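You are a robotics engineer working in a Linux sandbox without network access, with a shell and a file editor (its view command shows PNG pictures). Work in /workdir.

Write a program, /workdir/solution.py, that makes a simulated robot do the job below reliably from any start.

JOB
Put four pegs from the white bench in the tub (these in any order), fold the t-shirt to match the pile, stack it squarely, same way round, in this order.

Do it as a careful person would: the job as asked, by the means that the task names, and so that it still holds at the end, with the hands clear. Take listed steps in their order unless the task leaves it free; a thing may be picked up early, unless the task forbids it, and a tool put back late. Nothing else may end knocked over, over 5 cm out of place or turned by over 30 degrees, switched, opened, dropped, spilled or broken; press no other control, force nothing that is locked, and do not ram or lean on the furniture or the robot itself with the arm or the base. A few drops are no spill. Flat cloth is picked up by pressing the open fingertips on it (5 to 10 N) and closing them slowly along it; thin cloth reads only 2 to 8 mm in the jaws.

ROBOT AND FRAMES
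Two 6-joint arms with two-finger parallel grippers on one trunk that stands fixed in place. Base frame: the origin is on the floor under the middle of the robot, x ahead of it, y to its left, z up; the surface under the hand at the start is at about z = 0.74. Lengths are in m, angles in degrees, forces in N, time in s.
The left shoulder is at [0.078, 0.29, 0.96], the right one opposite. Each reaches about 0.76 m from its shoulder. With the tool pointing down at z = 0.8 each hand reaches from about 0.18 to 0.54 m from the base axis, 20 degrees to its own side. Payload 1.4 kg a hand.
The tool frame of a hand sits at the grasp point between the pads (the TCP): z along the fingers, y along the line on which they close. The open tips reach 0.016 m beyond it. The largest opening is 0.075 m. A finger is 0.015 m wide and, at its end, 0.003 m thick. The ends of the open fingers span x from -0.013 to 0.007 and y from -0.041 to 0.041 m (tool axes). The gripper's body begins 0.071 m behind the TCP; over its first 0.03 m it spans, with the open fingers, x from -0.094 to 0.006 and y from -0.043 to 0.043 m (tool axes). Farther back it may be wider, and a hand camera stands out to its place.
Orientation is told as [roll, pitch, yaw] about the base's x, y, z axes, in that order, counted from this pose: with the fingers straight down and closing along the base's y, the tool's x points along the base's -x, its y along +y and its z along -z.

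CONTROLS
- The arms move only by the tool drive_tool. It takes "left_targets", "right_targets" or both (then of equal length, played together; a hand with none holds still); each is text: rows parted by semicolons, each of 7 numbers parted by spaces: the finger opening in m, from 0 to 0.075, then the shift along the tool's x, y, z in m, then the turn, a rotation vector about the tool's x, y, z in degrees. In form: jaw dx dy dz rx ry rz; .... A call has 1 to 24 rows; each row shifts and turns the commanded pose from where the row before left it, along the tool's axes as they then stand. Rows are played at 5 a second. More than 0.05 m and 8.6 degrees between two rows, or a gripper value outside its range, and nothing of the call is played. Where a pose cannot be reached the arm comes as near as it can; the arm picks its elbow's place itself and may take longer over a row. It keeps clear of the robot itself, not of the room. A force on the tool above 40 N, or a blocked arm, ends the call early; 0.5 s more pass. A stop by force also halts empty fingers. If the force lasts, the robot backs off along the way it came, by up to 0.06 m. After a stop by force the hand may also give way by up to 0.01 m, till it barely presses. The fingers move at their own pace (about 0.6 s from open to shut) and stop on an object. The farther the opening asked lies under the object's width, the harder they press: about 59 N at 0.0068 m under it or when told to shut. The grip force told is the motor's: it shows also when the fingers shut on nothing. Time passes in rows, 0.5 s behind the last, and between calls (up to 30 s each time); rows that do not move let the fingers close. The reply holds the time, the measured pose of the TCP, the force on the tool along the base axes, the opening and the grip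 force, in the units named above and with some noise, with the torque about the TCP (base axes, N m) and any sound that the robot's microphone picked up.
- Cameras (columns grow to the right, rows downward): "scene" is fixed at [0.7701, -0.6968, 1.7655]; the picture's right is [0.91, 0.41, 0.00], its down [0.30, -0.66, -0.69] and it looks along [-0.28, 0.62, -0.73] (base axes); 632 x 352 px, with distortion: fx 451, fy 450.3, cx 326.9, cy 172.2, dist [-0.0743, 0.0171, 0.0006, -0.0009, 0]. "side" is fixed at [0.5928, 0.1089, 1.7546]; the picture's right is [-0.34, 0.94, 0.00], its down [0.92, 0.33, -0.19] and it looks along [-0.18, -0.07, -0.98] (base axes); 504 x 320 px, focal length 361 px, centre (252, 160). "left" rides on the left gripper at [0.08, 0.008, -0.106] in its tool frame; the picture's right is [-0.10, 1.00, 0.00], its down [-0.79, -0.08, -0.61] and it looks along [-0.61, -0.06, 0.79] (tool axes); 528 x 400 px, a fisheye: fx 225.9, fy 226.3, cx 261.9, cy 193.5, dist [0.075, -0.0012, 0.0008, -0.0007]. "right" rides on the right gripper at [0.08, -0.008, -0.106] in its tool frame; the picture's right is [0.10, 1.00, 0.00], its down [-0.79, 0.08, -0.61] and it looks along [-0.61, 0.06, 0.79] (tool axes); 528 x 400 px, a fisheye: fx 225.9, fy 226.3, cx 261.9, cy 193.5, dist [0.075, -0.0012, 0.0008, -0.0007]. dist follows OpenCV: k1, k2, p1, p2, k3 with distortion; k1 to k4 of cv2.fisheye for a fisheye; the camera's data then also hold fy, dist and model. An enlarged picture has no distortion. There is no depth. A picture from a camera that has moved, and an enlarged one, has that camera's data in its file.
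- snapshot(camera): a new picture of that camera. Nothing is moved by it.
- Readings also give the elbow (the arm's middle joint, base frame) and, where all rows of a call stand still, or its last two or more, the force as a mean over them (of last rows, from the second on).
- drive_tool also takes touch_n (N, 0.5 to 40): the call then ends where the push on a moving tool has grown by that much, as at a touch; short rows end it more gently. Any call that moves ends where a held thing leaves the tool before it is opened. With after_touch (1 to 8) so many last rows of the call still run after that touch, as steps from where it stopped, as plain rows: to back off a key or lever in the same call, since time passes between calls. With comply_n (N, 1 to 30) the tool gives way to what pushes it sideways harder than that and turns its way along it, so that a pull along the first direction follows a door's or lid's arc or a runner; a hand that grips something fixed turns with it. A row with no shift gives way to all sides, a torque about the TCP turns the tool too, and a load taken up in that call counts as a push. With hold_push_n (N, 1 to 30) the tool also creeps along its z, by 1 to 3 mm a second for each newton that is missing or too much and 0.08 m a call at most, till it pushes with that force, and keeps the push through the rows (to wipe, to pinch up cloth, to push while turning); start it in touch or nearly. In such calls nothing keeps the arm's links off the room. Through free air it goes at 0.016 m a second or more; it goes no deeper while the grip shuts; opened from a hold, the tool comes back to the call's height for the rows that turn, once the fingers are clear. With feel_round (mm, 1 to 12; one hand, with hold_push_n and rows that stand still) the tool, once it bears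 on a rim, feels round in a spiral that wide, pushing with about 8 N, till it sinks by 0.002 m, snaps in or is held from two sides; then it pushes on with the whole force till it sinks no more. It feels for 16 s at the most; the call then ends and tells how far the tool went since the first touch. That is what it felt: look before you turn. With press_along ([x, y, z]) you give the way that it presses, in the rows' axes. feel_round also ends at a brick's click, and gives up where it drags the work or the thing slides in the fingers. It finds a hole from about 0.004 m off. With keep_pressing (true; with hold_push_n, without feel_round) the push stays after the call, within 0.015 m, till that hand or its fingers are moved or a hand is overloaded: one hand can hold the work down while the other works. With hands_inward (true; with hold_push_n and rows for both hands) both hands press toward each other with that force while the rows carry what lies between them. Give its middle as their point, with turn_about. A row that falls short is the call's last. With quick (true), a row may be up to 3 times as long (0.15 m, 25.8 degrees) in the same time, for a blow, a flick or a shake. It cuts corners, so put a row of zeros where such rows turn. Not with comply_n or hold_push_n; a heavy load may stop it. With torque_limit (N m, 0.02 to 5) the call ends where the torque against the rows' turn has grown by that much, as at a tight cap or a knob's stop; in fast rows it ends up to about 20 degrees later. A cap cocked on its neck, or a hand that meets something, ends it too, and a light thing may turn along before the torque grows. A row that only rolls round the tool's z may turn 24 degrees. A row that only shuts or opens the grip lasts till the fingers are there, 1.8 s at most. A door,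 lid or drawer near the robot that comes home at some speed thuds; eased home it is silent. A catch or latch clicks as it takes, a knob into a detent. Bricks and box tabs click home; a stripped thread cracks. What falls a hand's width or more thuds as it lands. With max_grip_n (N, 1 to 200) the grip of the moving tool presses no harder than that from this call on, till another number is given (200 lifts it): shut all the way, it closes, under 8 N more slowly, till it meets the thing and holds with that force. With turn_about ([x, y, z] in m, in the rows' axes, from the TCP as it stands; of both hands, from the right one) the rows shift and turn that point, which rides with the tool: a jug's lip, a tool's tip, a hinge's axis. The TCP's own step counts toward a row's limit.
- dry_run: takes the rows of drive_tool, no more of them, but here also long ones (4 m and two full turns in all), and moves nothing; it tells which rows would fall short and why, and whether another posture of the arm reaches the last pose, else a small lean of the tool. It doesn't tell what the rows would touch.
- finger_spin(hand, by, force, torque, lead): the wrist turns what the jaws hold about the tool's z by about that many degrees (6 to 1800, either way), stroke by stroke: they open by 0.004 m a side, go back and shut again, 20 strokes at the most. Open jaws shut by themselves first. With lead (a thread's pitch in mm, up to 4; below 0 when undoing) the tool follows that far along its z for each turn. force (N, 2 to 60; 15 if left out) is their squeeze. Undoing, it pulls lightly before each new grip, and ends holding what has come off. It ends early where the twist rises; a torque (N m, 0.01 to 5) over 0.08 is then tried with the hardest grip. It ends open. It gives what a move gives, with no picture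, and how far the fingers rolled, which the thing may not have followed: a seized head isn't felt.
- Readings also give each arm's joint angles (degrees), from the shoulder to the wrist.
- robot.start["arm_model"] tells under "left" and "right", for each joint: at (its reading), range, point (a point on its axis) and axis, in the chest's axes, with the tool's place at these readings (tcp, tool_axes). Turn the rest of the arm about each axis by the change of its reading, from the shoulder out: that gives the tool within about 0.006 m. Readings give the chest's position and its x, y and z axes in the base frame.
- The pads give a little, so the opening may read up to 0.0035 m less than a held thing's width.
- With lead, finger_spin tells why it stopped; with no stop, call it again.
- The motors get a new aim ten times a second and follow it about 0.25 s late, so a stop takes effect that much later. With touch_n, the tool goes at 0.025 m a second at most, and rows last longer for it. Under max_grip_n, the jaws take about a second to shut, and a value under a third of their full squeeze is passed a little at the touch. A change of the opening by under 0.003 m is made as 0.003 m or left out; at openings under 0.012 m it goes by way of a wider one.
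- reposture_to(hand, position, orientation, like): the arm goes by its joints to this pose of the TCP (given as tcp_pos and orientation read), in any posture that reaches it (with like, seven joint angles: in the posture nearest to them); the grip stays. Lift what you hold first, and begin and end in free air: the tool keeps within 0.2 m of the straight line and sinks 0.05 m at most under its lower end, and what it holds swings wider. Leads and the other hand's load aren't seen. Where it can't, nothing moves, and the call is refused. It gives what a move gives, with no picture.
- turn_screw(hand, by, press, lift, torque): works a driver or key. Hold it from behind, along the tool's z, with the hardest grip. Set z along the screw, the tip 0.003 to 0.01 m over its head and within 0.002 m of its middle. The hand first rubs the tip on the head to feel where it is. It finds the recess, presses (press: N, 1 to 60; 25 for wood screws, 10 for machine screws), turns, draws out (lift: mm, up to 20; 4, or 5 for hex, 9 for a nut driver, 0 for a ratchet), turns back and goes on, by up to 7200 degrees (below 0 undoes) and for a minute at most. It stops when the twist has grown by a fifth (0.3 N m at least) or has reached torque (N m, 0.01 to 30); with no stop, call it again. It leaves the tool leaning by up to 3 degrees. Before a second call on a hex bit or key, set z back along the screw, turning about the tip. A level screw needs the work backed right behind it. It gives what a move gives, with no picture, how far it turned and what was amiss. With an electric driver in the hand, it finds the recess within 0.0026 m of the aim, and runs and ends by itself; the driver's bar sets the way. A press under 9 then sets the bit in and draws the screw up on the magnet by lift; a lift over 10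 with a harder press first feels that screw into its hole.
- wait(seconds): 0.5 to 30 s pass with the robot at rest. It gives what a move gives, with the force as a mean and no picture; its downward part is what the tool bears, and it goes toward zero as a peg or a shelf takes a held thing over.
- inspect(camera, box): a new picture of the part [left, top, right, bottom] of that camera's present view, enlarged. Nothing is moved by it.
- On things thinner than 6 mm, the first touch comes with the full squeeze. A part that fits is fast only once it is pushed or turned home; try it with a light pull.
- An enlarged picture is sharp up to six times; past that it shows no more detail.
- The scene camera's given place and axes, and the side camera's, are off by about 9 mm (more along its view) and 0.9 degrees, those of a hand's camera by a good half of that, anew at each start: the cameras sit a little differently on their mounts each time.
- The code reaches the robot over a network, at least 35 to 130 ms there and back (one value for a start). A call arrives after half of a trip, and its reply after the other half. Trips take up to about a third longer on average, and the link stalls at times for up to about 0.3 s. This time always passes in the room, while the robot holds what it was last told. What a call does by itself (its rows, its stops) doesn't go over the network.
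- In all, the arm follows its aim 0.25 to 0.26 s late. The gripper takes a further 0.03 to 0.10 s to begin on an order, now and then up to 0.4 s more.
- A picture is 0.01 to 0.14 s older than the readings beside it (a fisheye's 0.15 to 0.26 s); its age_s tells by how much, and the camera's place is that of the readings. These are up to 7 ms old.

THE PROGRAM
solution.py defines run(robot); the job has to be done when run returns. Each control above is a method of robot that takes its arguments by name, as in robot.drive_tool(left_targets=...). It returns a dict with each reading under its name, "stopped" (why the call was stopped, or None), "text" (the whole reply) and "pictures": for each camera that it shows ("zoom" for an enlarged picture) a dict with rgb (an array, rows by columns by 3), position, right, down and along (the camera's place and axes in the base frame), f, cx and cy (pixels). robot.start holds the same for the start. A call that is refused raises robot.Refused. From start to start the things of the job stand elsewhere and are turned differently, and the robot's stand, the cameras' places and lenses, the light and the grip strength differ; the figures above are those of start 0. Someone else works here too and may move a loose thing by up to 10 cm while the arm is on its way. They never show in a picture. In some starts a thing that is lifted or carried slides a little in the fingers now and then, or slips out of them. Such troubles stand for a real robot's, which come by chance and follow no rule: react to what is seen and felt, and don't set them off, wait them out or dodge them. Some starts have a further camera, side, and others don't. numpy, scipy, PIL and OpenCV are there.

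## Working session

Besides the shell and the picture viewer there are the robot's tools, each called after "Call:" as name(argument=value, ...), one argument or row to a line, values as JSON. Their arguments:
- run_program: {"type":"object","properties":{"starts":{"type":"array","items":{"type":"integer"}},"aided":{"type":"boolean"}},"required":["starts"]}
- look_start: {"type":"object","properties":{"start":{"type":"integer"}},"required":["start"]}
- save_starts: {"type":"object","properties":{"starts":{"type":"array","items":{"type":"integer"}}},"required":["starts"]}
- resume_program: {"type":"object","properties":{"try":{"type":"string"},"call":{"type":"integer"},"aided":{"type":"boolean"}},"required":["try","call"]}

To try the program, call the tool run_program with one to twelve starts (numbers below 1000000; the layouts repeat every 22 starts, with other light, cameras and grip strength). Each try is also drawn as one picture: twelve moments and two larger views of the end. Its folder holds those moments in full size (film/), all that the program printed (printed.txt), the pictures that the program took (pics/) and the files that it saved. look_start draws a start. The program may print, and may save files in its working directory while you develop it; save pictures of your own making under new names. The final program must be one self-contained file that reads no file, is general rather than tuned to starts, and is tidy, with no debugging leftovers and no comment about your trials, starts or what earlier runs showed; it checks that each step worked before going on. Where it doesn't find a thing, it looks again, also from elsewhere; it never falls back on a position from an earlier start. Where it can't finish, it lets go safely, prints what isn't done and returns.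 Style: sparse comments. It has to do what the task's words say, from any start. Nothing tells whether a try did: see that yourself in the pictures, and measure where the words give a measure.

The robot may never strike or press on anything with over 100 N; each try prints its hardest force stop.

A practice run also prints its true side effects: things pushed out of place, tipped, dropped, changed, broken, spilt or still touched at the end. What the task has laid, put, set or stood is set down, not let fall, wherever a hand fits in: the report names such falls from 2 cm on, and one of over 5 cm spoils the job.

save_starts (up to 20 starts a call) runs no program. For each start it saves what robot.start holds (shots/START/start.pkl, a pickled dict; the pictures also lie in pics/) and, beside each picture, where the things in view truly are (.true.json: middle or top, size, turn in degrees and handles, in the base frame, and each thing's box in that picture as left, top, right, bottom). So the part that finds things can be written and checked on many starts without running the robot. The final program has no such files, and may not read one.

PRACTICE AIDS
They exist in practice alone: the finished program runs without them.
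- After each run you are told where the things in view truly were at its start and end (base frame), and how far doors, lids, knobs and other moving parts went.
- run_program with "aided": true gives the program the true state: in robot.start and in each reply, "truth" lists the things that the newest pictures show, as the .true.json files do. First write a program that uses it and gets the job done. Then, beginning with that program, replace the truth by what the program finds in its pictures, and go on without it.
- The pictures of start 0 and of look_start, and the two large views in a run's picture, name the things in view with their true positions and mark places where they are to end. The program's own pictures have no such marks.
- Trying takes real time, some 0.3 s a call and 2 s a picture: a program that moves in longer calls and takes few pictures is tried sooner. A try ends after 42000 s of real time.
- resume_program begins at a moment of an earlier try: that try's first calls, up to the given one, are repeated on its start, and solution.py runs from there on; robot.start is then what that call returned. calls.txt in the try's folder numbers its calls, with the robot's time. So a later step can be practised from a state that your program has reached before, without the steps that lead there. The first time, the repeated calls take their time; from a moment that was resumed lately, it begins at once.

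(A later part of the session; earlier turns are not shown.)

```bash
cd /workdir; cat src/a_kin.py src/c_body.py
```

```text
import contextlib
import itertools
from collections import namedtuple

import cv2
import numpy as np
from scipy import ndimage, optimize
from scipy.spatial import cKDTree
from scipy.spatial.transform import Rotation

HANDS = ("left", "right")
SIGN = {"left": 1.0, "right": -1.0}
OTHER = {"left": "right", "right": "left"}
UP = np.array([0.0, 0.0, 1.0])
DOWNWARD = np.diag([-1.0, 1.0, -1.0])
BENCH = 0.74
OPEN = 0.075
TIP = 0.016
JOINTS = [0, 1, 3, 4, 5, 6]
STRAIGHT = 12.0
STIFFNESS = np.array([75.0, 75, 75, 14, 14, 14])
HAND_BALLS = np.array([[-0.044, 0, -0.168, 0.036], [-0.048, 0, -0.11, 0.043],
                       [0.038, 0, -0.11, 0.012], [0.092, 0, -0.118, 0.02]])
FINGER_BALLS = np.array([[-0.078, 0.013, -0.063, 0.021], [-0.014, 0.013, -0.064, 0.021],
                         [-0.009, 0.005, -0.026, 0.014], [-0.003, 0.001, 0.005, 0.011]])


class Failure(Exception):
    """A step could not be done."""


# ---------------------------------------------------------------- geometry

def unit(v):
    v = np.asarray(v, float)
    return v / (np.linalg.norm(v, axis=-1, keepdims=True) + 1e-12)


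def norm(v):
    return np.linalg.norm(v, axis=-1)


def wrap(angle, period=360.0):
    return (angle + period / 2) % period - period / 2


def heading(v):
    v = np.asarray(v, float)
    return np.degrees(np.arctan2(v[..., 1], v[..., 0]))


def way(angle):
    return np.stack([np.cos(np.radians(angle)), np.sin(np.radians(angle))], -1)


def at(xy, z):
    xy = np.asarray(xy, float)
    return np.stack(np.broadcast_arrays(xy[..., 0], xy[..., 1], z), -1)


def turn(vector):
    vector = np.array(vector, float)
    return Rotation.from_rotvec(vector.reshape(-1, 3), degrees=True).as_matrix().reshape(vector.shape + (3,))


def turn_of(matrix):
    return Rotation.from_matrix(matrix).as_rotvec(degrees=True)


def apply(matrix, vector):
    return (matrix @ vector[..., None])[..., 0]


def facing(yaw, lean=0.0, toward=None):
    """Tool axes: fingers down, turned by yaw, then with the tips leant toward a heading."""
    yaw, lean, toward = np.broadcast_arrays(yaw, lean, yaw if toward is None else toward)
    return turn(at(way(toward - 90), 0) * lean[..., None]) @ turn(UP * yaw[..., None]) @ DOWNWARD


class Frame:
    """A place and a heading on the bench; its own axes run ahead and to the left."""

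    def __init__(self, origin, yaw):
        self.origin, self.yaw = np.array(origin[:2], float), float(wrap(yaw))
        self.axes = way([self.yaw, self.yaw + 90])

    def world(self, points):
        return np.asarray(points, float) @ self.axes + self.origin

    def local(self, points):
        return (np.asarray(points, float)[..., :2] - self.origin) @ self.axes.T


class Arm:
    """Kinematics of one arm, from the robot's arm model; all of it works on stacks of poses."""

    def __init__(self, hand, model, chest):
        self.hand = hand
        self.q0 = np.array(model["at"], float)[JOINTS]
        self.range = np.array(model["range"], float)[JOINTS]
        self.point = np.array(model["point"], float)[JOINTS] + chest
        self.axis = unit(np.array(model["axis"], float)[JOINTS])
        self.tcp0 = np.array(model["tcp"], float) + chest
        self.axes0 = Rotation.from_matrix(np.array(model["tool_axes"], float).T).as_matrix()
        p, a = self.point, self.axis
        along = np.linalg.lstsq(np.c_[a[4], -a[5]], p[5] - p[4], rcond=None)[0][0]
        wrist = p[4] = p[4] + along * a[4]
        self.base = p[0][:2]
        self.offset = self.axes0.T @ (self.tcp0 - wrist)
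        self.shoulder = np.array([norm(p[1][:2] - self.base), p[1][2]])
        self.links = [norm(p[2] - p[1]), norm(p[3] - p[2]), norm(wrist - p[3])]
        across = np.cross(UP, at(unit(wrist[:2] - self.base), 0))
        self.sense = np.sign([a[0][2], 1, 1, 1, a[4] @ np.cross(wrist - p[3], across), a[5] @ self.axes0[:, 2]])
        upper, fore, _ = self.links
        self.longest = np.sqrt(upper ** 2 + fore ** 2 + 2 * upper * fore * np.cos(np.radians(STRAIGHT)))
        self.zero = self.bias = np.zeros(6)
        self.zero = self.q0 - self.solve(self.tcp0, self.axes0)[0]
        knee = p[2] + 0.035 * unit(p[3] - p[2]) + 0.04 * np.cross(unit(p[3] - p[2]), across)
        self.flesh = {1: np.c_[np.linspace(p[1], p[2], 5)[1:], [0.048, 0.048, 0.048, 0.058]],
                      2: np.c_[np.linspace(knee, p[3], 6), [0.084, 0.055, 0.044, 0.042, 0.046, 0.051]],
                      3: np.c_[[wrist + 0.068 * a[4] * self.sense[4]], [0.044]]}

    def chain(self, q):
        """The rotation and shift that each joint's link has made since the start."""
        rot, shift = np.eye(3), np.zeros(3)
        steps = turn(self.axis * (np.asarray(q) + self.bias - self.q0)[..., None])
        for point, step in zip(self.point, np.moveaxis(steps, -3, 0)):
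            rot, shift = rot @ step, apply(rot, point - step @ point) + shift
            yield rot, shift

    def forward(self, q):
        rot, shift = list(self.chain(q))[-1]
        return rot @ self.tcp0 + shift, rot @ self.axes0

    def balls(self, q, jaw=OPEN):
        """Balls (x, y, z, radius) that cover the arm; the last four are the fingers' ends."""
        links = list(self.chain(q))
        finger = FINGER_BALLS + [0, jaw / 2, 0, 0]
        hand = np.vstack([HAND_BALLS, np.stack([finger, finger * [1, -1, 1, 1]], 1).reshape(-1, 4)])
        parts = {**self.flesh, 5: np.c_[self.tcp0 + hand[:, :3] @ self.axes0.T, hand[:, 3]]}
        centres = np.concatenate([part[:, :3] @ np.swapaxes(links[i][0], -1, -2) + links[i][1][..., None, :]
                                  for i, part in parts.items()], -2)
        radii = np.concatenate([part[:, 3:] for part in parts.values()])
        return np.concatenate([centres, radii + 0 * centres[..., :1]], -1)

    def solve(self, pos, axes):
        """Joint readings for a pose, and the room (degrees) that each joint has left."""
        wrist = pos - axes @ self.offset
        flat = wrist[..., :2] - self.base
        radius = norm(flat) + 1e-9
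        c, s = flat[..., 0] / radius, flat[..., 1] / radius
        x, z = ((c * v[..., 0] + s * v[..., 1], c * v[..., 1] - s * v[..., 0], v[..., 2])
                for v in (axes[..., 0], axes[..., 2]))
        pitch, side = np.arctan2(z[0], -z[2]), np.arcsin(np.clip(z[1], -1, 1))
        cp, sp = np.sin(pitch), np.cos(pitch)
        roll = np.arctan2(x[0] * z[1] * cp + x[1] * (z[2] * sp - z[0] * cp) - x[2] * z[1] * sp,
                          x[0] * sp + x[2] * cp)
        upper, fore, last = self.links
        r, h = radius - last * cp - self.shoulder[0], wrist[..., 2] + last * sp - self.shoulder[1]
        cos_bend = (r * r + h * h - upper ** 2 - fore ** 2) / (2 * upper * fore)
        bend = np.arccos(np.clip(cos_bend, -1, 1))
        first = -np.arctan2(h, r) - np.arctan2(fore * np.sin(bend), upper + fore * np.cos(bend))
        raw = np.degrees(np.stack([np.arctan2(s, c), first, bend, np.pi / 2 - pitch - first - bend, side, roll], -1))
        middle = self.range.mean(1)
        q = middle + wrap(self.zero + self.sense * raw - self.bias - middle)
        room = np.minimum(q - self.range[:, 0], self.range[:, 1] - q)
        room[..., 2] = np.minimum(2 + 500 * (self.longest - np.hypot(r, h)), self.range[2, 1] - q[..., 2])
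        return q, room

    def outreach(self, q):
        """How far the wrist is ahead of the axis of the first joint."""
        pitches = np.cumsum(np.radians(q + self.bias - self.zero)[..., 1:4], -1)
        return self.shoulder[0] + np.cos(pitches) @ self.links

    def pressing(self, q):
        """By how much the joints' aims must lead them for the fingertips to press down with one newton."""
        pos, axes = self.forward(q)
        levers = [np.cross(rot @ axis, pos + TIP * axes[:, 2] - rot @ point - shift)[2]
                  for axis, point, (rot, shift) in zip(self.axis, self.point, self.chain(q))]
        return np.degrees(-np.array(levers) / STIFFNESS)

    def bearing(self, xy):
        return heading(np.asarray(xy)[..., :2] - self.base)
# ---------------------------------------------------------------- motion

# How firmly a hand's yaw, lean and sideways tilt are held to the wish, per degree.
LOOSE = (0.004, 0.008, 0.008)
LEVEL = (0.03, 0.02, 0.6)
SQUARE = (0.1, 0.02, 0.3)
SUPPLE = (0.04, 0.025, 0.025)
STIFF = (0.2, 0.1, 0.1)
RIGID = (0.6, 0.6, 0.6)
PARK = np.array([26.0, -32, 66, 83, 70, 83])
TRUNK_HALF = np.array([0.125, 0.38])
TRUNK_TOP = 0.884
TRUNK_MARGIN = np.repeat([0.016, 0.032], [11, 12])

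# A place for the fingertips, with the yaw and slant wished there and the tie to the station before.
Station = namedtuple("Station", "tip yaw firm tie slant", defaults=(LOOSE, SUPPLE, (0, 0)))
Plan = namedtuple("Plan", "cost poses")
Row = namedtuple("Row", "pos axes jaw press", defaults=(0,))


def tool_axes(angles):
    yaw, lean, tilt = np.moveaxis(np.asarray(angles, float), -1, 0)
    return turn(UP * yaw[..., None]) @ turn(np.stack([tilt, -lean, 0 * yaw], -1)) @ DOWNWARD


def tip_of(pose):
    return pose[0] + TIP * pose[1][:, 2]


def yaw_of(pose):
    return heading(pose[1][:, 1]) - 90


def apart(a, b):
    """For each ball of a, its gap to the nearest ball of b."""
    p, q = a[..., :3], np.swapaxes(b[..., :3], -1, -2)
    squares = (p * p).sum(-1)[..., None] + (q * q).sum(-2)[..., None, :] - 2 * p @ q
    return (np.sqrt(np.maximum(squares, 0)) - b[..., None, :, 3]).min(-1) - a[..., 3]


def strain_of(slack, softness):
    """Grows smoothly as a limit is neared."""
    excess = (2 - slack) / softness
    return 0.6 * (np.log1p(np.exp(np.clip(excess, -12, 12))) + np.maximum(excess - 12, 0))


class Room:
    """What the arms have to keep clear of: the bench, the wall on the left, and upright boxes."""

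    def __init__(self):
        self.wall = 0.47
        self.boxes = {"trunk": (Frame((0, 0), 0), TRUNK_HALF, TRUNK_TOP - 0.046, TRUNK_TOP),
                      "post": (Frame((0, 0), 0), (0.04, 0.04), 0.9, 2.0)}

    def clearance(self, balls, caution):
        x, y, z, radius = np.moveaxis(balls, -1, 0)
        pressed_in = np.maximum(BENCH - (z - radius)[..., -2:].min(-1, keepdims=True), 0)
        gap = np.minimum(z + pressed_in - BENCH, self.wall - y)
        for name, (frame, half, low, high) in self.boxes.items():
            (c, s), dx, dy = frame.axes[0], x - frame.origin[0], y - frame.origin[1]
            off = np.array([abs(c * dx + s * dy) - half[0], abs(c * dy - s * dx) - half[1],
                            np.maximum(low - z, z - high)])
            margin = TRUNK_MARGIN + caution if name == "trunk" else 0
            gap = np.minimum(gap, np.sqrt((np.maximum(off, 0) ** 2).sum(0)) + np.minimum(off.max(0), 0) - margin)
        return gap - radius


class Body:
    """The two arms: where they truly are, and how they can get to other places."""

    def __init__(self, robot):
        self.robot = robot
        self.now = robot.start
        self.room = Room()
        chest = np.array(self.now["chest position"], float)
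        self.arm, self.model = ({h: Arm(h, self.now["arm_model"][h], chest) for h in HANDS} for _ in range(2))
        self.order = {h: self.reading(h) for h in HANDS}
        self.row = {h: Row(*self.pose(h), OPEN) for h in HANDS}
        self.aim = {h: self.joints(h) for h in HANDS}
        self.unsure, self.caution, self.urge = set(), 0.0, 0.0

    def reading(self, hand):
        angles = self.now[hand + "_orientation"]
        return (np.array(self.now[hand + "_tcp_pos"], float),
                Rotation.from_euler("xyz", angles, degrees=True).as_matrix() @ DOWNWARD)

    def joints(self, hand):
        return self.model[hand].solve(*self.reading(hand))[0]

    def pose(self, hand):
        return self.arm[hand].forward(self.joints(hand))

    def tip(self, hand):
        return tip_of(self.pose(hand))

    def width(self, hand):
        return self.now[hand + "_gripper_width"]

    def force(self, hand):
        return np.array(self.now[hand + "_contact_force"], float)

    def gaps(self, joints, jaws):
        """For each arm named, the room that its balls leave to the other arm and to the things around."""
        balls = {h: self.arm[h].balls(joints[h] if h in joints else PARK, jaws[h]) for h in HANDS}
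        return {h: (apart(balls[h], balls[OTHER[h]]), self.room.clearance(balls[h], self.caution)) for h in joints}

    def slack(self, hands, tips, angles, jaw):
        """How far these poses are from every limit; one unit is a degree or 2 mm."""
        axes = tool_axes(angles)
        solved = {h: self.arm[h].solve(tips[:, i] - TIP * axes[..., i, :, 2], axes[..., i, :, :])
                  for i, h in enumerate(hands)}
        parts = [room - 3 for _, room in solved.values()]
        for other, around in self.gaps({h: q for h, (q, _) in solved.items()}, dict.fromkeys(HANDS, jaw)).values():
            parts += [(other[..., :-4] - 0.016 - self.caution) * 500, (around[..., :-4] - 0.005) * 500]
        return np.concatenate(parts, -1)

    def first_guesses(self, hand, stations, flips):
        """Wished and trial angles of one hand, for each way round that it may be turned."""
        arm, tips = self.arm[hand], np.array([s.tip for s in stations])
        out, leans = arm.bearing(tips), np.arange(5.0, 110, 5)[:, None]
        for flip in flips:
            yaw = np.array([s.yaw for s in stations], float)
            off = wrap((yaw - out).mean() + flip)
            yaw += off - (yaw - out).mean()
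            if abs(off) < 125 or len(flips) == 1:
                start = out + np.clip(yaw - out, -100, 100)
                trial = np.dstack([start + 0 * leans, leans[..., None] * way(out - start)])
                axes = tool_axes(trial)
                room = arm.solve(tips - TIP * axes[..., 2], axes)[1].min(-1)
                slants = [Frame((0, 0), angle).local(s.slant) for angle, s in zip(yaw, stations)]
                yield np.c_[yaw, slants], trial[np.minimum(room, 7).argmax(0), np.arange(len(yaw))]

    def plan(self, paths, jaw=0.05, flips=(0, 180)):
        """Poses through the stations of each hand, the other being parked; None if there are none."""
        hands = list(paths)
        tips, firm, tie = (np.stack([[s[k] for s in paths[h]] for h in hands], 1).astype(float) for k in (0, 2, 3))
        if max(norm(tips[:, i, :2] - self.arm[h].base).max() for i, h in enumerate(hands)) > 0.76:
            return None
        guesses = list(itertools.product(*(self.first_guesses(h, paths[h], flips) for h in hands)))
        count, size = len(tips), 3 * len(hands)
        wish, x = np.array(guesses).transpose(2, 0, 3, 1, 4).reshape(2, -1, count * size)
        steps = tie.reshape(-1, 1)[size:] * (np.eye(count * size)[size:] - np.eye(count * size)[:-size])
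        spring = np.diag(firm.ravel() ** 2) + steps.T @ steps
        nudges = np.vstack([np.zeros(size), 0.1 * np.eye(size)]).reshape(-1, 1, 1, len(hands), 3)
        best, lowest = None, np.full(len(x), np.inf)
        for stride in np.geomspace(22, 1.5, 20):
            slack = self.slack(hands, tips, x.reshape(-1, count, len(hands), 3) + nudges, jaw)
            strain = strain_of(slack, max(stride / 4, 1))
            pull = (x - wish) @ spring
            cost = (pull * (x - wish)).sum(1) + (strain_of(slack[0], 1) ** 2).sum((1, 2))
            for k in np.flatnonzero(slack[0].min((1, 2)) > -0.5):
                if best is None or cost[k] < best[0]:
                    best = cost[k], x[k].copy()
            slope = (strain[1:] - strain[0]).transpose(1, 2, 0, 3) / 0.1
            matrix = np.tile(spring + 2e-4 * np.eye(count * size), (len(x), 1, 1))
            for k in range(count):
                part = slice(k * size, (k + 1) * size)
                matrix[:, part, part] += slope[:, k] @ np.swapaxes(slope[:, k], 1, 2)
            step = np.linalg.solve(matrix, (pull + apply(slope, strain[0]).reshape(len(x), -1))[..., None])[..., 0]
            x = x - step * np.minimum(1, stride / (abs(step).max(1, keepdims=True) + 1e-9))
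            lowest = np.minimum(lowest, cost)
            going = (abs(step).max(1) > 0.7) & ((stride > 10) | (lowest < 3 * (best[0] if best else 100) + 5))
            x, wish, lowest = x[going], wish[going], lowest[going]
            if not len(x):
                break
        if best is None or best[0] > 150:
            return None
        axes = tool_axes(best[1].reshape(count, -1, 3))
        return Plan(best[0], {h: list(zip(tips[:, i] - TIP * axes[:, i, :, 2], axes[:, i]))
                              for i, h in enumerate(hands)})

    def drive(self, rows, **options):
        """One call with rows for one hand or both; tells whether all of them ran."""
        for hand, path in rows.items():
            arm, text = self.arm[hand], []
            aims = arm.solve(np.array([row.pos for row in path]), np.array([row.axes for row in path]))[0]
            leads = [row.press * arm.pressing(q) if row.press else 0 * q for row, q in zip(path, aims)]
            for pos, axes, row in zip(*self.model[hand].forward(aims + leads), path):
                last_pos, last_axes = self.order[hand]
                shift, spin = last_axes.T @ (pos - last_pos), turn_of(last_axes.T @ axes)
                if norm(shift) > 0.0499 or norm(spin) > 8.55:
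                    options["quick"] = True
                self.order[hand] = pos, axes
                text.append(" ".join("%.5f" % v for v in (row.jaw, *shift, *spin)))
            self.row[hand], self.aim[hand] = path[-1], aims[-1]
            options[hand + "_targets"] = "; ".join(text)
        self.now = self.robot.drive_tool(**options)
        short = "out of reach" in self.now["text"]
        if short:
            self.unsure |= set(rows)
            self.caution = min(self.caution + 0.003 * ("would meet" in self.now["text"]), 0.009)
        if self.now["stopped"] or short and any(self.strayed(h) for h in rows):
            for hand in rows:
                self.stand(hand, self.reading(hand))
            return False
        return True

    def stand(self, hand, pose):
        self.order[hand], self.aim[hand] = pose, self.model[hand].solve(*pose)[0]
        self.row[hand] = self.row[hand]._replace(press=0)

    def strayed(self, hand):
        row, (pos, axes) = self.row[hand], self.pose(hand)
        return norm(row.pos - pos) > 0.025 or norm(turn_of(row.axes.T @ axes)) > 8

    def park(self):
        """Takes both hands up and back, where they hide nothing and see the whole bench."""
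        for _ in range(3):
            with contextlib.suppress(Failure):
                if Move(self).park().attempt():
                    break
        else:
            self.unsure = set(HANDS)
        for hand in sorted(self.unsure):
            pos, axes = self.model[hand].forward(PARK)
            angles = Rotation.from_matrix(axes @ DOWNWARD).as_euler("xyz", degrees=True)
            self.now = self.robot.reposture_to(hand=hand, position=pos.tolist(), orientation=angles.tolist(),
                                               like=np.insert(PARK, 2, 0).tolist())
            self.stand(hand, self.reading(hand) if self.now["stopped"] else (pos, axes))
            self.unsure.remove(hand)


class Move:
    """Collects the rows of a movement of one hand or both, and plays them."""

    def __init__(self, body):
        self.body = body
        self.rows = {h: [Row(*body.arm[h].forward(body.aim[h]), *body.row[h][2:])] for h in HANDS}
        self.moving = set()

    def last(self, hand):
        return self.rows[hand][-1]

    def add(self, rows):
        self.moving |= set(rows)
        count = max(map(len, rows.values()), default=0)
        for hand in HANDS:
            self.rows[hand] += rows.get(hand, [self.last(hand)] * count)
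        return self

    def follow(self, paths, speed=0.25, jaw=None):
        """Straight lines through the poses of each hand, kept in step; the fingers go to an opening meanwhile."""
        first = {h: self.last(h) for h in paths}
        pos, axes = ({h: np.array([p[k] for p in [first[h], *path]]) for h, path in paths.items()} for k in (0, 1))
        spins = {h: turn_of(np.swapaxes(a[:-1], 1, 2) @ a[1:]) for h, a in axes.items()}
        opening = {h: 0 if jaw is None else jaw - first[h].jaw for h in paths}
        effort = np.max([np.maximum(np.maximum(norm(np.diff(pos[h], axis=0)), abs(opening[h]) / 2) * 5 / speed,
                                    norm(spins[h]) / min(8 + 40 * speed, 24)) for h in paths], 0)
        done = np.r_[0, np.cumsum(effort + 1e-9)]
        shares = np.linspace(0, 1, max(int(done[-1] + 0.97), 1) + 1)[1:]
        marks = np.interp(shares * done[-1], done, np.arange(len(done)))
        legs = np.minimum(marks.astype(int), len(effort) - 1)
        return self.add({h: [Row(pos[h][k] + part * (pos[h][k + 1] - pos[h][k]), axes[h][k] @ turn(part * spins[h][k]),
                                 first[h].jaw + share * opening[h], first[h].press)
                             for k, part, share in zip(legs, marks - legs, shares)] for h in paths})

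    def take(self, plan, first, last=None, speed=0.25, jaw=None):
        """Follows a plan from one of its stations to another."""
        last = first if last is None else last
        return self.follow({h: p[first:last + 1 or None] for h, p in plan.poses.items()}, speed, jaw)

    def grip(self, hands, jaw, rows=1):
        """Works the fingers over so many rows; the slight jiggle keeps these rows short."""
        shares = np.linspace(0, 1, rows + 1)[1:]
        return self.add({h: [Row(pos + UP * 2e-4 * (k % 2 - 0.5), axes, was + (jaw - was) * share, press)
                             for k, share in enumerate(shares)] for h in hands for pos, axes, was, press in [self.last(h)]})

    def press(self, hands, force, rows=1):
        """Changes the force with which the fingertips bear on what is under them."""
        return self.add({h: [self.last(h)._replace(press=press) for press in np.linspace(self.last(h).press, force, rows + 1)[1:]]
                         for h in hands})

    def pause(self, rows):
        return self.add({h: [self.last(h)] * rows for h in self.moving})

    def swing(self, goals, jaws=()):
        """Takes the hands by their joints to these joint angles, bending round what is in the way."""
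        body, share = self.body, np.linspace(0, 1, 21)[:, None]
        first = {h: body.arm[h].solve(*self.last(h)[:2])[0] for h in HANDS}
        jaws = {h: jaws[h] if h in jaws else self.last(h).jaw for h in HANDS}
        goals = {h: q for h, q in goals.items() if abs(q - first[h]).max() > 0.3 or jaws[h] != self.last(h).jaw}
        if not goals:
            return self
        dice, best = np.random.default_rng(0), (-np.inf, None)
        for sizes in (np.zeros(5), np.linspace(4, 20, 25), np.linspace(15, 45, 50)):
            ways, stagger = dict(first), np.resize([0, 0.25, -0.25, 0.5, -0.5], (len(sizes), 1, 1)) * (len(goals) - 1)
            for h, goal in goals.items():
                done = np.clip((share - np.maximum(SIGN[h] * stagger, 0)) / (1 - abs(stagger)), 0, 1)
                bulge = dice.normal([-0.2, -0.5, 0, -0.2, 0, 0], [0.6, 0.4, 0.6, 0.6, 0.4, 0.4], (len(sizes), 1, 6))
                ways[h] = first[h] + (goal - first[h]) * done + bulge * sizes[:, None, None] * np.sin(np.pi * done)
                ways[h] = np.clip(ways[h], body.arm[h].range[:, 0] + [1, 1, 8, 1, 1, 1], body.arm[h].range[:, 1] - 1)
            gaps = body.gaps(ways, jaws)
            ahead = [body.arm[h].outreach(ways[h])[..., None] - 0.03 for h in goals]
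            gaps = np.concatenate([gap for h in goals for gap in gaps[h]] + ahead, -1)
            grown = 0.1 * np.maximum(share - abs(stagger), 0)
            need = np.minimum(np.minimum(gaps[:, :1] + grown, gaps[:, -1:] + grown[:, ::-1]), 0.035)
            spare = np.minimum((gaps - need).min((1, 2)) + 0.012, 0)
            if spare.max() > best[0]:
                best = spare.max(), {h: ways[h][spare.argmax()] for h in goals}
            if best[0] >= 0:
                break
        if sizes[0] > 10: log("swing", best[0])  #DEV
        if best[0] < -0.02:
            raise Failure("there is no clear way for the arm")
        effort = 1e-9
        for h, q in best[1].items():
            pos, axes = body.arm[h].forward(q)
            spins = turn_of(np.swapaxes(axes[:-1], 1, 2) @ axes[1:])
            effort = np.maximum(effort, np.max([norm(np.diff(pos, axis=0)) / 0.12, norm(spins) / 22,
                                                abs(np.diff(q, axis=0)).max(1) / 20], 0))
        done = np.r_[0, np.cumsum(effort)]
        pace = np.r_[0.6, np.ones(max(int(np.ceil(done[-1] - 1.5)), 0)), 0.65, 0.25]
        marks = np.cumsum(pace) * done[-1] / pace.sum()
        return self.add({h: [Row(*pose, jaws[h]) for pose in zip(*body.arm[h].forward(
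            np.array([np.interp(marks, done, column) for column in q.T]).T))] for h, q in best[1].items()})

    def begin(self, plan, jaw=None, station=0):
        """Swings to a station of a plan, and parks the hand that has no part in it."""
        return self.swing({h: self.body.arm[h].solve(*plan.poses[h][station])[0] if h in plan.poses else PARK
                           for h in HANDS}, {h: jaw for h in plan.poses if jaw is not None})

    def park(self):
        return self.swing(dict.fromkeys(HANDS, PARK), {h: 0.015 for h in HANDS if self.last(h).jaw}).pause(1)

    def attempt(self, **options):
        count = len(self.rows["left"]) - 1
        return not count or all(self.body.drive({h: [self.rows[h][k] for k in part] for h in self.moving}, **options)
                                for part in np.array_split(np.arange(1, count + 1), -(-count // 24)))

    def play(self, **options):
        if not self.attempt(**options):
            raise Failure("a movement was stopped (%s)" % (self.body.now["stopped"] or "out of reach"))
```

```bash
cd /workdir; cat src/b_cam.py src/d_see.py
```

```text
# ---------------------------------------------------------------- cameras

class View:
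    """One picture with its lens and its (correctable) pose."""

    def __init__(self, picture, name):
        self.name = name
        self.rgb = np.ascontiguousarray(picture["rgb"], np.uint8)
        self.pos = np.array(picture["position"], float)
        axes = np.array([picture["right"], picture["down"], picture["along"]], float).T
        self.axes = Rotation.from_matrix(axes).as_matrix()
        self.focal = np.array([picture["f"], picture.get("fy", picture["f"])], float)
        self.centre = np.array([picture["cx"], picture["cy"]], float) - 0.5
        self.model = picture.get("model")
        self.dist = np.array(picture.get("dist", np.zeros(5)), float)
        self.size = np.array(self.rgb.shape[1::-1])

    def _bend(self, xy):
        k, r2 = self.dist, (xy ** 2).sum(-1, keepdims=True)
        x, y = xy[..., :1], xy[..., 1:]
        shear = np.concatenate([2 * k[2] * x * y + k[3] * (r2 + 2 * x * x),
                                k[2] * (r2 + 2 * y * y) + 2 * k[3] * x * y], -1)
        return xy * (1 + r2 * (k[0] + r2 * (k[1] + r2 * k[4]))) + shear

    def _spread(self, angle):
        k, a2 = self.dist, angle ** 2
        return angle * (1 + a2 * (k[0] + a2 * (k[1] + a2 * (k[2] + a2 * k[3]))))

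    def project(self, points):
        c = (np.asarray(points, float) - self.pos) @ self.axes
        if self.model == "fisheye":
            r = norm(c[..., :2])[..., None] + 1e-12
            angle = np.arctan2(r, c[..., 2:])
            xy, seen = c[..., :2] / r * self._spread(angle), angle < 1.05
        else:
            xy = c[..., :2] / np.maximum(c[..., 2:], 1e-6)
            seen = norm(xy)[..., None] < 1.6
            xy = self._bend(np.clip(xy, -2, 2))
        return np.where(seen, xy * self.focal + self.centre, -1e4)

    def local_rays(self, pixels):
        goal = (np.asarray(pixels, float) - self.centre) / self.focal
        if self.model == "fisheye":
            r = norm(goal)[..., None] + 1e-12
            table = np.linspace(0, 1.5, 300)
            angle = np.interp(r, self._spread(table), table)
            return np.concatenate([goal / r * np.sin(angle), np.cos(angle)], -1)
        xy = goal.copy()
        for _ in range(10):
            xy += goal - self._bend(xy)
        return unit(np.concatenate([xy, np.ones_like(xy[..., :1])], -1))

    def ground(self, pixels, z=BENCH):
        rays = self.local_rays(pixels) @ self.axes.T
        return (self.pos + rays * ((z - self.pos[2]) / np.minimum(rays[..., 2], -1e-3))[..., None])[..., :2]

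    def inside(self, pixels, border=0):
        return ((pixels >= border) & (pixels <= self.size - 1 - border)).all(-1)
# ---------------------------------------------------------------- seeing

COLOURS = {
    "cloth": lambda r, g, b: (g > 1.3 * r + 0.015) & (b > 1.2 * r) & (g > 0.78 * b),
    "red": lambda r, g, b: (r > 1.55 * g + 0.03) & (r > 1.5 * b) & (g - b < 0.33 * (r - g)),
    "yellow": lambda r, g, b: (b < 0.58 * g - 0.012) & (g > 0.62 * r) & (r > 0.95 * g),
    "ochre": lambda r, g, b: (b < 0.8 * g - 0.012) & (r > 0.92 * g) & (r < 1.3 * g) & (g > 0.35),
    "floor": lambda r, g, b: (r > 1.2 * g + 0.01) & (g > 1.12 * b),
    "white": lambda r, g, b: (g > 0.4) & (r < 1.2 * g) & (g < 1.15 * r) & (g < 1.3 * b) & (b < 1.2 * g),
}
MARK_HEIGHT = {"peg": BENCH + 0.008, "tub": BENCH + 0.028, "print": BENCH + 0.04}

Mark = namedtuple("Mark", "kind frame ray")
Outline = namedtuple("Outline", "points normals")
Match = namedtuple("Match", "score frame found")


class Grid:
    """A metric raster over a part of the bench."""

    def __init__(self, low, high, step):
        self.low, self.step = np.array(low, float), step
        self.xy = np.dstack(np.meshgrid(*(np.arange(a, b, step) for a, b in zip(low, high)), indexing="ij"))

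    def sample(self, image, points):
        cells = np.moveaxis((np.asarray(points) - self.low) / self.step, -1, 0)
        return ndimage.map_coordinates(image.astype(np.float32), cells.reshape(2, -1), order=1).reshape(cells.shape[1:])

    def within(self, frame, half):
        return (abs(frame.local(self.xy)) < half).all(-1)

    def blobs(self, mask, least):
        """The connected parts of a mask that have at least this area, the largest first."""
        _, labels, stats, _ = cv2.connectedComponentsWithStats(mask.astype(np.uint8))
        areas = stats[:, cv2.CC_STAT_AREA] * self.step ** 2
        return [labels == k for k in np.argsort(-areas) if k and areas[k] >= least]

    def outline(self, mask):
        rings = cv2.findContours(mask.astype(np.uint8), cv2.RETR_EXTERNAL, cv2.CHAIN_APPROX_NONE)[0]
        ring = self.low + max(rings, key=len)[:, 0, ::-1] * self.step
        points, normals = outline_of(ndimage.gaussian_filter1d(ring, 1, axis=0, mode="wrap"))
        return Outline(points + normals * self.step / 2, normals)


def morph(mask, operation, cells):
    disc = cv2.getStructuringElement(cv2.MORPH_ELLIPSE, (2 * cells + 1,) * 2)
    return cv2.morphologyEx(mask.astype(np.uint8), operation, disc) > 0


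def filled(mask, convex=False):
    solid = np.zeros(mask.shape, np.uint8)
    for ring in cv2.findContours(mask.astype(np.uint8), cv2.RETR_EXTERNAL, cv2.CHAIN_APPROX_SIMPLE)[0]:
        cv2.fillPoly(solid, [cv2.convexHull(ring) if convex else ring], 1)
    return solid > 0


def box_of(points):
    """The least rectangle round the points: a frame along its length, and its size."""
    centre, size, angle = cv2.minAreaRect(np.float32(points))
    return Frame(centre, angle + 90 * (size[0] < size[1])), np.sort(size)[::-1]


def corners_of(half):
    return np.array([[1, 1], [-1, 1], [-1, -1], [1, -1]]) * half


def outline_of(polygon):
    """Points a centimetre apart along a closed line, anticlockwise, with outward normals."""
    ring = np.vstack([polygon, polygon[:1]])
    if cv2.contourArea(np.float32(ring), True) < 0:
        ring = ring[::-1]
    along = np.r_[0, np.cumsum(norm(np.diff(ring, axis=0)))]
    marks = np.linspace(0, along[-1], max(int(along[-1] / 0.01), 4), endpoint=False)
    points = np.c_[np.interp(marks, along, ring[:, 0]), np.interp(marks, along, ring[:, 1])]
    return Outline(points, way(heading(np.roll(points, -1, 0) - np.roll(points, 1, 0)) - 90))


def settle(outline, shape, frame):
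    """Slides a shape onto those stretches of an outline that nearly agree with it."""
    tree = cKDTree(np.c_[shape.points, 0.02 * shape.normals])
    for reach in (0.03, 0.022, 0.016, 0.014, 0.014):
        points = frame.local(outline.points)
        gap, near = tree.query(np.c_[points, 0.02 * outline.normals @ frame.axes.T])
        normals, weight = shape.normals[near], np.maximum(1 - (gap / reach) ** 2, 0)
        slope = np.c_[normals, points[:, 0] * normals[:, 1] - points[:, 1] * normals[:, 0]] * weight[:, None]
        miss = ((points - shape.points[near]) * normals).sum(1)
        step = np.linalg.solve(slope.T @ slope + np.diag([0.3, 0.3, 0.01]), slope.T @ (miss * weight))
        frame = Frame(frame.world(step[:2]), frame.yaw + np.degrees(step[2]))
    ring = np.float32(shape.points)
    beyond = sum(cv2.pointPolygonTest(ring, point, True) < -0.018 for point in points.tolist())
    seen = cKDTree(np.c_[points, 0.02 * outline.normals @ frame.axes.T]).query(tree.data)[0] < 0.017
    return Match(0.01 * (np.maximum(1 - (gap / 0.02) ** 2, 0).sum() - 0.5 * beyond), frame, seen)


def matches(outline, shape, count=8):
    """The best ways to lay a shape on an outline, by letting edges of like direction vote."""
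    centre, middle = outline.points.mean(0), shape.points.mean(0)
    turns = np.round((heading(outline.normals)[:, None] - heading(shape.normals)) / 4).astype(int)
    turns = (turns[..., None] + np.arange(-2, 3)) % 90
    turned = np.array([Frame((0, 0), 4 * k).world(shape.points - middle) for k in range(90)])
    cells = (outline.points - centre)[:, None, None] - turned[turns, np.arange(len(shape.points))[:, None]]
    cells = np.round(cells / 0.01).astype(int) + 32
    keep = ((cells >= 0) & (cells < 64)).all(-1)
    votes = np.bincount((turns * 4096 + cells[..., 0] * 64 + cells[..., 1])[keep], minlength=90 * 4096)
    votes = cv2.blur(votes.reshape(-1, 64).astype(np.float32), (3, 3)).reshape(90, 64, 64)
    found = []
    for _ in range(count):
        k, i, j = np.unravel_index(votes.argmax(), votes.shape)
        votes[np.arange(k - 3, k + 4) % 90, max(i - 5, 0):i + 6, max(j - 5, 0):j + 6] = 0
        guess = Frame(centre + 0.01 * np.array([i - 32, j - 32]), 4 * k)
        found.append(settle(outline, shape, Frame(guess.world(-middle), guess.yaw)))
    return sorted(found, key=lambda match: -match.score)


class Sight(View):
    """A picture together with the arms' posture, sorted into colours."""

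    def __init__(self, picture, name, body):
        super().__init__(picture, name)
        self.joints, self.jaws = {h: body.joints(h) for h in HANDS}, {h: body.width(h) for h in HANDS}
        pos, axes = body.reading(name) if name in HANDS else (np.zeros(3), np.eye(3))
        self.mount = axes.T @ (self.pos - pos), axes.T @ self.axes
        self.seat = name, name in HANDS and abs(self.joints[name] - PARK).max() < 4
        self.masks = {}
        patch = self.project(at(Grid((0.3, -0.65), (0.8, 0.4), 0.02).xy, BENCH))
        patch = self.rgb[tuple(patch[self.inside(patch)].astype(int).T[::-1])]
        patch = patch if len(patch) > 20 else self.rgb[::8, ::8].reshape(-1, 3)
        white = np.median(patch[patch.min(1) >= np.percentile(patch.min(1), 80)], 0)
        self.colour = np.moveaxis(self.rgb / np.float32(np.maximum(white, 1)), -1, 0)
        self.masks["clear"] = self.unhidden(body)

    def unhidden(self, body):
        """Where neither an arm nor the trunk is in the way."""
        clear = np.ones(self.rgb.shape[:2], np.float32)
        ring = way(np.arange(0, 360, 30))
        edge = outline_of(corners_of(TRUNK_HALF)).points
        shapes = [np.vstack([at(edge, TRUNK_TOP), at(edge, TRUNK_TOP - 0.04)])]
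        for hand in HANDS:
            balls = body.arm[hand].balls(self.joints[hand], self.jaws[hand])
            if hand == self.name:
                pos, axes = body.reading(hand)
                side = np.array([[0.005, 0.022], [0.034, -0.05], [0.022, -0.1], [0, -0.15]]) + [self.jaws[hand] / 2, 0]
                edge = outline_of(np.vstack([side, side[::-1] * [-1, 1]])).points
                shapes.append(pos + 0.006 * axes[:, 0] + edge @ axes[:, 1:].T)
                balls = balls[:9]
            for ball in balls:
                ray = unit(ball[:3] - self.pos)
                across = unit(np.cross(ray, [0.6, 0.8, 0.01]))
                shapes.append(ball[:3] + (ball[3] + 0.015) * ring @ [across, np.cross(ray, across)])
        for pixels in map(self.project, shapes):
            pixels = pixels[pixels[:, 0] > -9e3]
            if len(pixels) > 2:
                cv2.fillConvexPoly(clear, cv2.convexHull(np.int32(pixels)), 0)
        return clear

    def mask(self, colour):
        if colour not in self.masks:
            if colour == "garment":
                mask = filled(morph(self.mask("cloth"), cv2.MORPH_CLOSE, 1))
            elif colour == "tub":
                mask = filled(morph(self.mask("yellow"), cv2.MORPH_CLOSE, 2), convex=True)
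            elif colour == "print":
                mask = self.mask("ochre") * filled(morph(self.mask("cloth"), cv2.MORPH_CLOSE, 2), convex=True)
            elif colour == "peg":
                mask = self.mask("red") > self.mask("tub")
            else:
                mask = COLOURS[colour](*self.colour)
            self.masks[colour] = mask.astype(np.float32)
        return self.masks[colour]

    def map(self, colours, grid, z):
        """These masks as they fall on the grid at height z."""
        pixels = self.project(at(grid.xy, z)).astype(np.float32)
        return [cv2.remap(self.mask(colour), pixels, None, cv2.INTER_LINEAR) for colour in colours]

    def marks(self, kinds=tuple(MARK_HEIGHT)):
        """The pegs, the tub and the yellow of a shirt's print, where they are wholly in view."""
        found = []
        for kind in kinds:
            mask = morph(self.mask(kind), cv2.MORPH_CLOSE, 2).astype(np.uint8)
            for ring in cv2.findContours(mask, cv2.RETR_EXTERNAL, cv2.CHAIN_APPROX_NONE)[0]:
                ring = ring[:, 0]
                if len(ring) < 14 or not self.inside(ring, 2).all() or not self.mask("clear")[tuple(ring.T[::-1])].all():
                    continue
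                hull = self.ground(cv2.convexHull(ring)[:, 0], MARK_HEIGHT[kind])
                box, (length, width) = box_of(hull)
                fits = {"peg": 0.05 < length < 0.115 and 0.007 < width < 0.048,
                        "tub": 0.11 < length < 0.22 and 0.085 < width < 0.19,
                        "print": 0.09 < length < 0.18 and 0.018 < width < 0.06}[kind]
                if fits and 0.1 < box.origin[0] < 0.9 and abs(box.origin[1]) < 0.8 \
                        and self.local_rays(ring)[:, 2].min() > 0.52:
                    mass = cv2.moments(np.float32(hull * 1000))
                    centre = np.array([mass["m10"], mass["m01"]]) / mass["m00"] / 1000
                    yaw = heading([mass["mu20"] - mass["mu02"], 2 * mass["mu11"]]) / 2
                    found.append(Mark(kind, Frame(centre, yaw), unit(at(centre, MARK_HEIGHT[kind]) - self.pos) @ self.axes))
        return found


def footprint(sights, colour, grid, heights, unseen=0.0):
    """How surely each cell has the colour at all these heights; steep views count the most."""
    total, weights = unseen * 1e-6, 1e-6
    for sight in sights:
        shown, clear = np.min([sight.map((colour, "clear"), grid, z) for z in heights], 0)
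        slant = ((grid.xy - sight.pos[:2]) ** 2).sum(-1) / (sight.pos[2] - BENCH) ** 2
        weight = (clear > 0.99) / (0.15 + slant)
        total, weights = total + shown * weight, weights + weight
    return total / weights


class Eyes:
    """Takes pictures, and works out from shared marks where the cameras and the hands truly are."""

    def __init__(self, body):
        self.body = body
        self.cameras = [name for name in ("side", "scene") + HANDS if name in body.now["pictures"]]
        self.errors = {}

    def camera_pose(self, name, joints, mount, error):
        pos, axes = self.body.arm[name].forward(joints) if name in HANDS else (np.zeros(3), np.eye(3))
        return pos + axes @ (mount[0] + error[3:]), axes @ mount[1] @ turn(error[:3])

    def correct(self, sight):
        error = self.errors.get(sight.seat, np.zeros(6))
        sight.pos, sight.axes = self.camera_pose(sight.name, sight.joints.get(sight.name), sight.mount, error)
        return sight

    def look(self, name):
        reply = self.body.robot.snapshot(camera=name)
        self.body.now = {**self.body.now, **reply}
        keep(name, self.body.now)  #DEV
        return self.correct(Sight(reply["pictures"][name], name, self.body))

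    def overview(self):
        return [self.look(name) for name in self.cameras]

    def viewpoints(self, sight, marks, count):
        """Unlike working postures of one arm from which its camera sees many of the marks."""
        hand, arm, dice = sight.name, self.body.arm[sight.name], np.random.default_rng(0)
        pos = dice.uniform([0.25, -0.2, 0.88], [0.65, 0.35, 1.1], (1500, 3)) * [1, SIGN[hand], 1]
        out = arm.bearing(pos)
        axes = facing(out + dice.uniform(-100, 100, 1500), dice.uniform(0, 55, 1500), out + dice.normal(0, 25, 1500))
        joints, room = arm.solve(pos, axes)
        clear = np.minimum(*self.body.gaps({hand: joints}, dict.fromkeys(HANDS, OPEN))[hand]).min(1)
        joints = joints[(room.min(1) > 8) & (clear > 0.045)]
        pos, axes = self.camera_pose(hand, joints, sight.mount, np.zeros(6))
        lines = (marks - pos[:, None]) @ axes
        x, y, z = np.moveaxis(unit(lines), -1, 0)
        worth = (((z > 0.66) & (y > -0.62) & (y < 0.5 * abs(x) - 0.28)) / np.sqrt(norm(lines))).sum(1) + 0.01
        chosen, novelty = [], np.full(len(joints), 90.0)
        for _ in range(count):
            chosen.append(joints[np.argmax(worth * novelty ** 2)])
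            novelty = np.minimum(novelty, norm(joints - chosen[-1]))
        return sorted(chosen, key=lambda q: -q[5])

    def pair_marks(self, sights, reach):
        """Tells which marks in these pictures are the same thing."""
        things, sightings = [], []
        for sight in sights:
            marks = sight.marks()
            shifts = [xy - m.frame.origin for m in marks for kind, xy in things if kind == m.kind]
            shifts = np.array([shift for shift in shifts if norm(shift) < reach] or [np.zeros(2)])
            agreement = np.maximum(0.035 - norm(shifts[:, None] - shifts), 0).sum(1)
            shift = shifts[np.argmax(agreement - 0.1 * norm(shifts))]
            for mark in marks:
                gaps = [norm(xy - mark.frame.origin - shift) + (kind != mark.kind) for kind, xy in things]
                number = int(np.argmin(gaps + [0.045]))
                if number == len(things):
                    things.append((mark.kind, mark.frame.origin + shift))
                sightings.append((sight, number, mark.ray))
        return things, sightings

    def calibrate(self, sights):
        """Fits the joints' offsets, the cameras' seats and the marks' places to all sightings at once."""
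        for reach in (0.1, 0.02):
            things, sightings = self.pair_marks(sights, reach)
            if len(sightings) < len(things) + 6:
                raise Failure("too few things are in view to calibrate on")
            groups = {}
            for sight, number, ray in sightings:
                groups.setdefault(sight.seat, []).append((sight, sight.joints.get(sight.name, 0), number, ray))
            groups = {seat: [np.array(column) for column in zip(*rows)] for seat, rows in groups.items()}
            places = np.array([at(xy, MARK_HEIGHT[kind]) for kind, xy in things])
            spread = np.concatenate([[1.0, 1.4, 1.6, 2.1, 1.4, 2.1] * 2]
                                    + [np.repeat([0.4, 0.003] if name in HANDS else [0.55, 0.007], 3) for name, _ in groups]
                                    + [[0.05, 0.05, 0.001 if kind == "peg" else 0.004] for kind, _ in things])

            def misfit(x):
                bias, errors, shifts = np.split(x * spread, [12, 12 + 6 * len(groups)])
                self.errors = dict(zip(groups, errors.reshape(-1, 6)))
                for hand, offsets in zip(HANDS, bias.reshape(2, 6)):
                    self.body.arm[hand].bias = offsets
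                parts = [x]
                for seat, (seen_in, joints, numbers, rays) in groups.items():
                    pos, axes = self.camera_pose(seat[0], joints, seen_in[0].mount, self.errors[seat])
                    lines = (places + shifts.reshape(-1, 3))[numbers] - pos
                    blur = np.array([0.001 if things[k][0] == "peg" else 0.003 for k in numbers])
                    miss = (unit(lines) - apply(axes, rays)) / np.hypot(0.002, blur / norm(lines))[:, None]
                    parts.append((miss / (1 + (miss ** 2).sum(1, keepdims=True) / 9) ** 0.35).ravel())
                return np.concatenate(parts)

            misfit(optimize.least_squares(misfit, np.zeros(len(spread)), max_nfev=60).x)
            for sight in sights:
                self.correct(sight)
```

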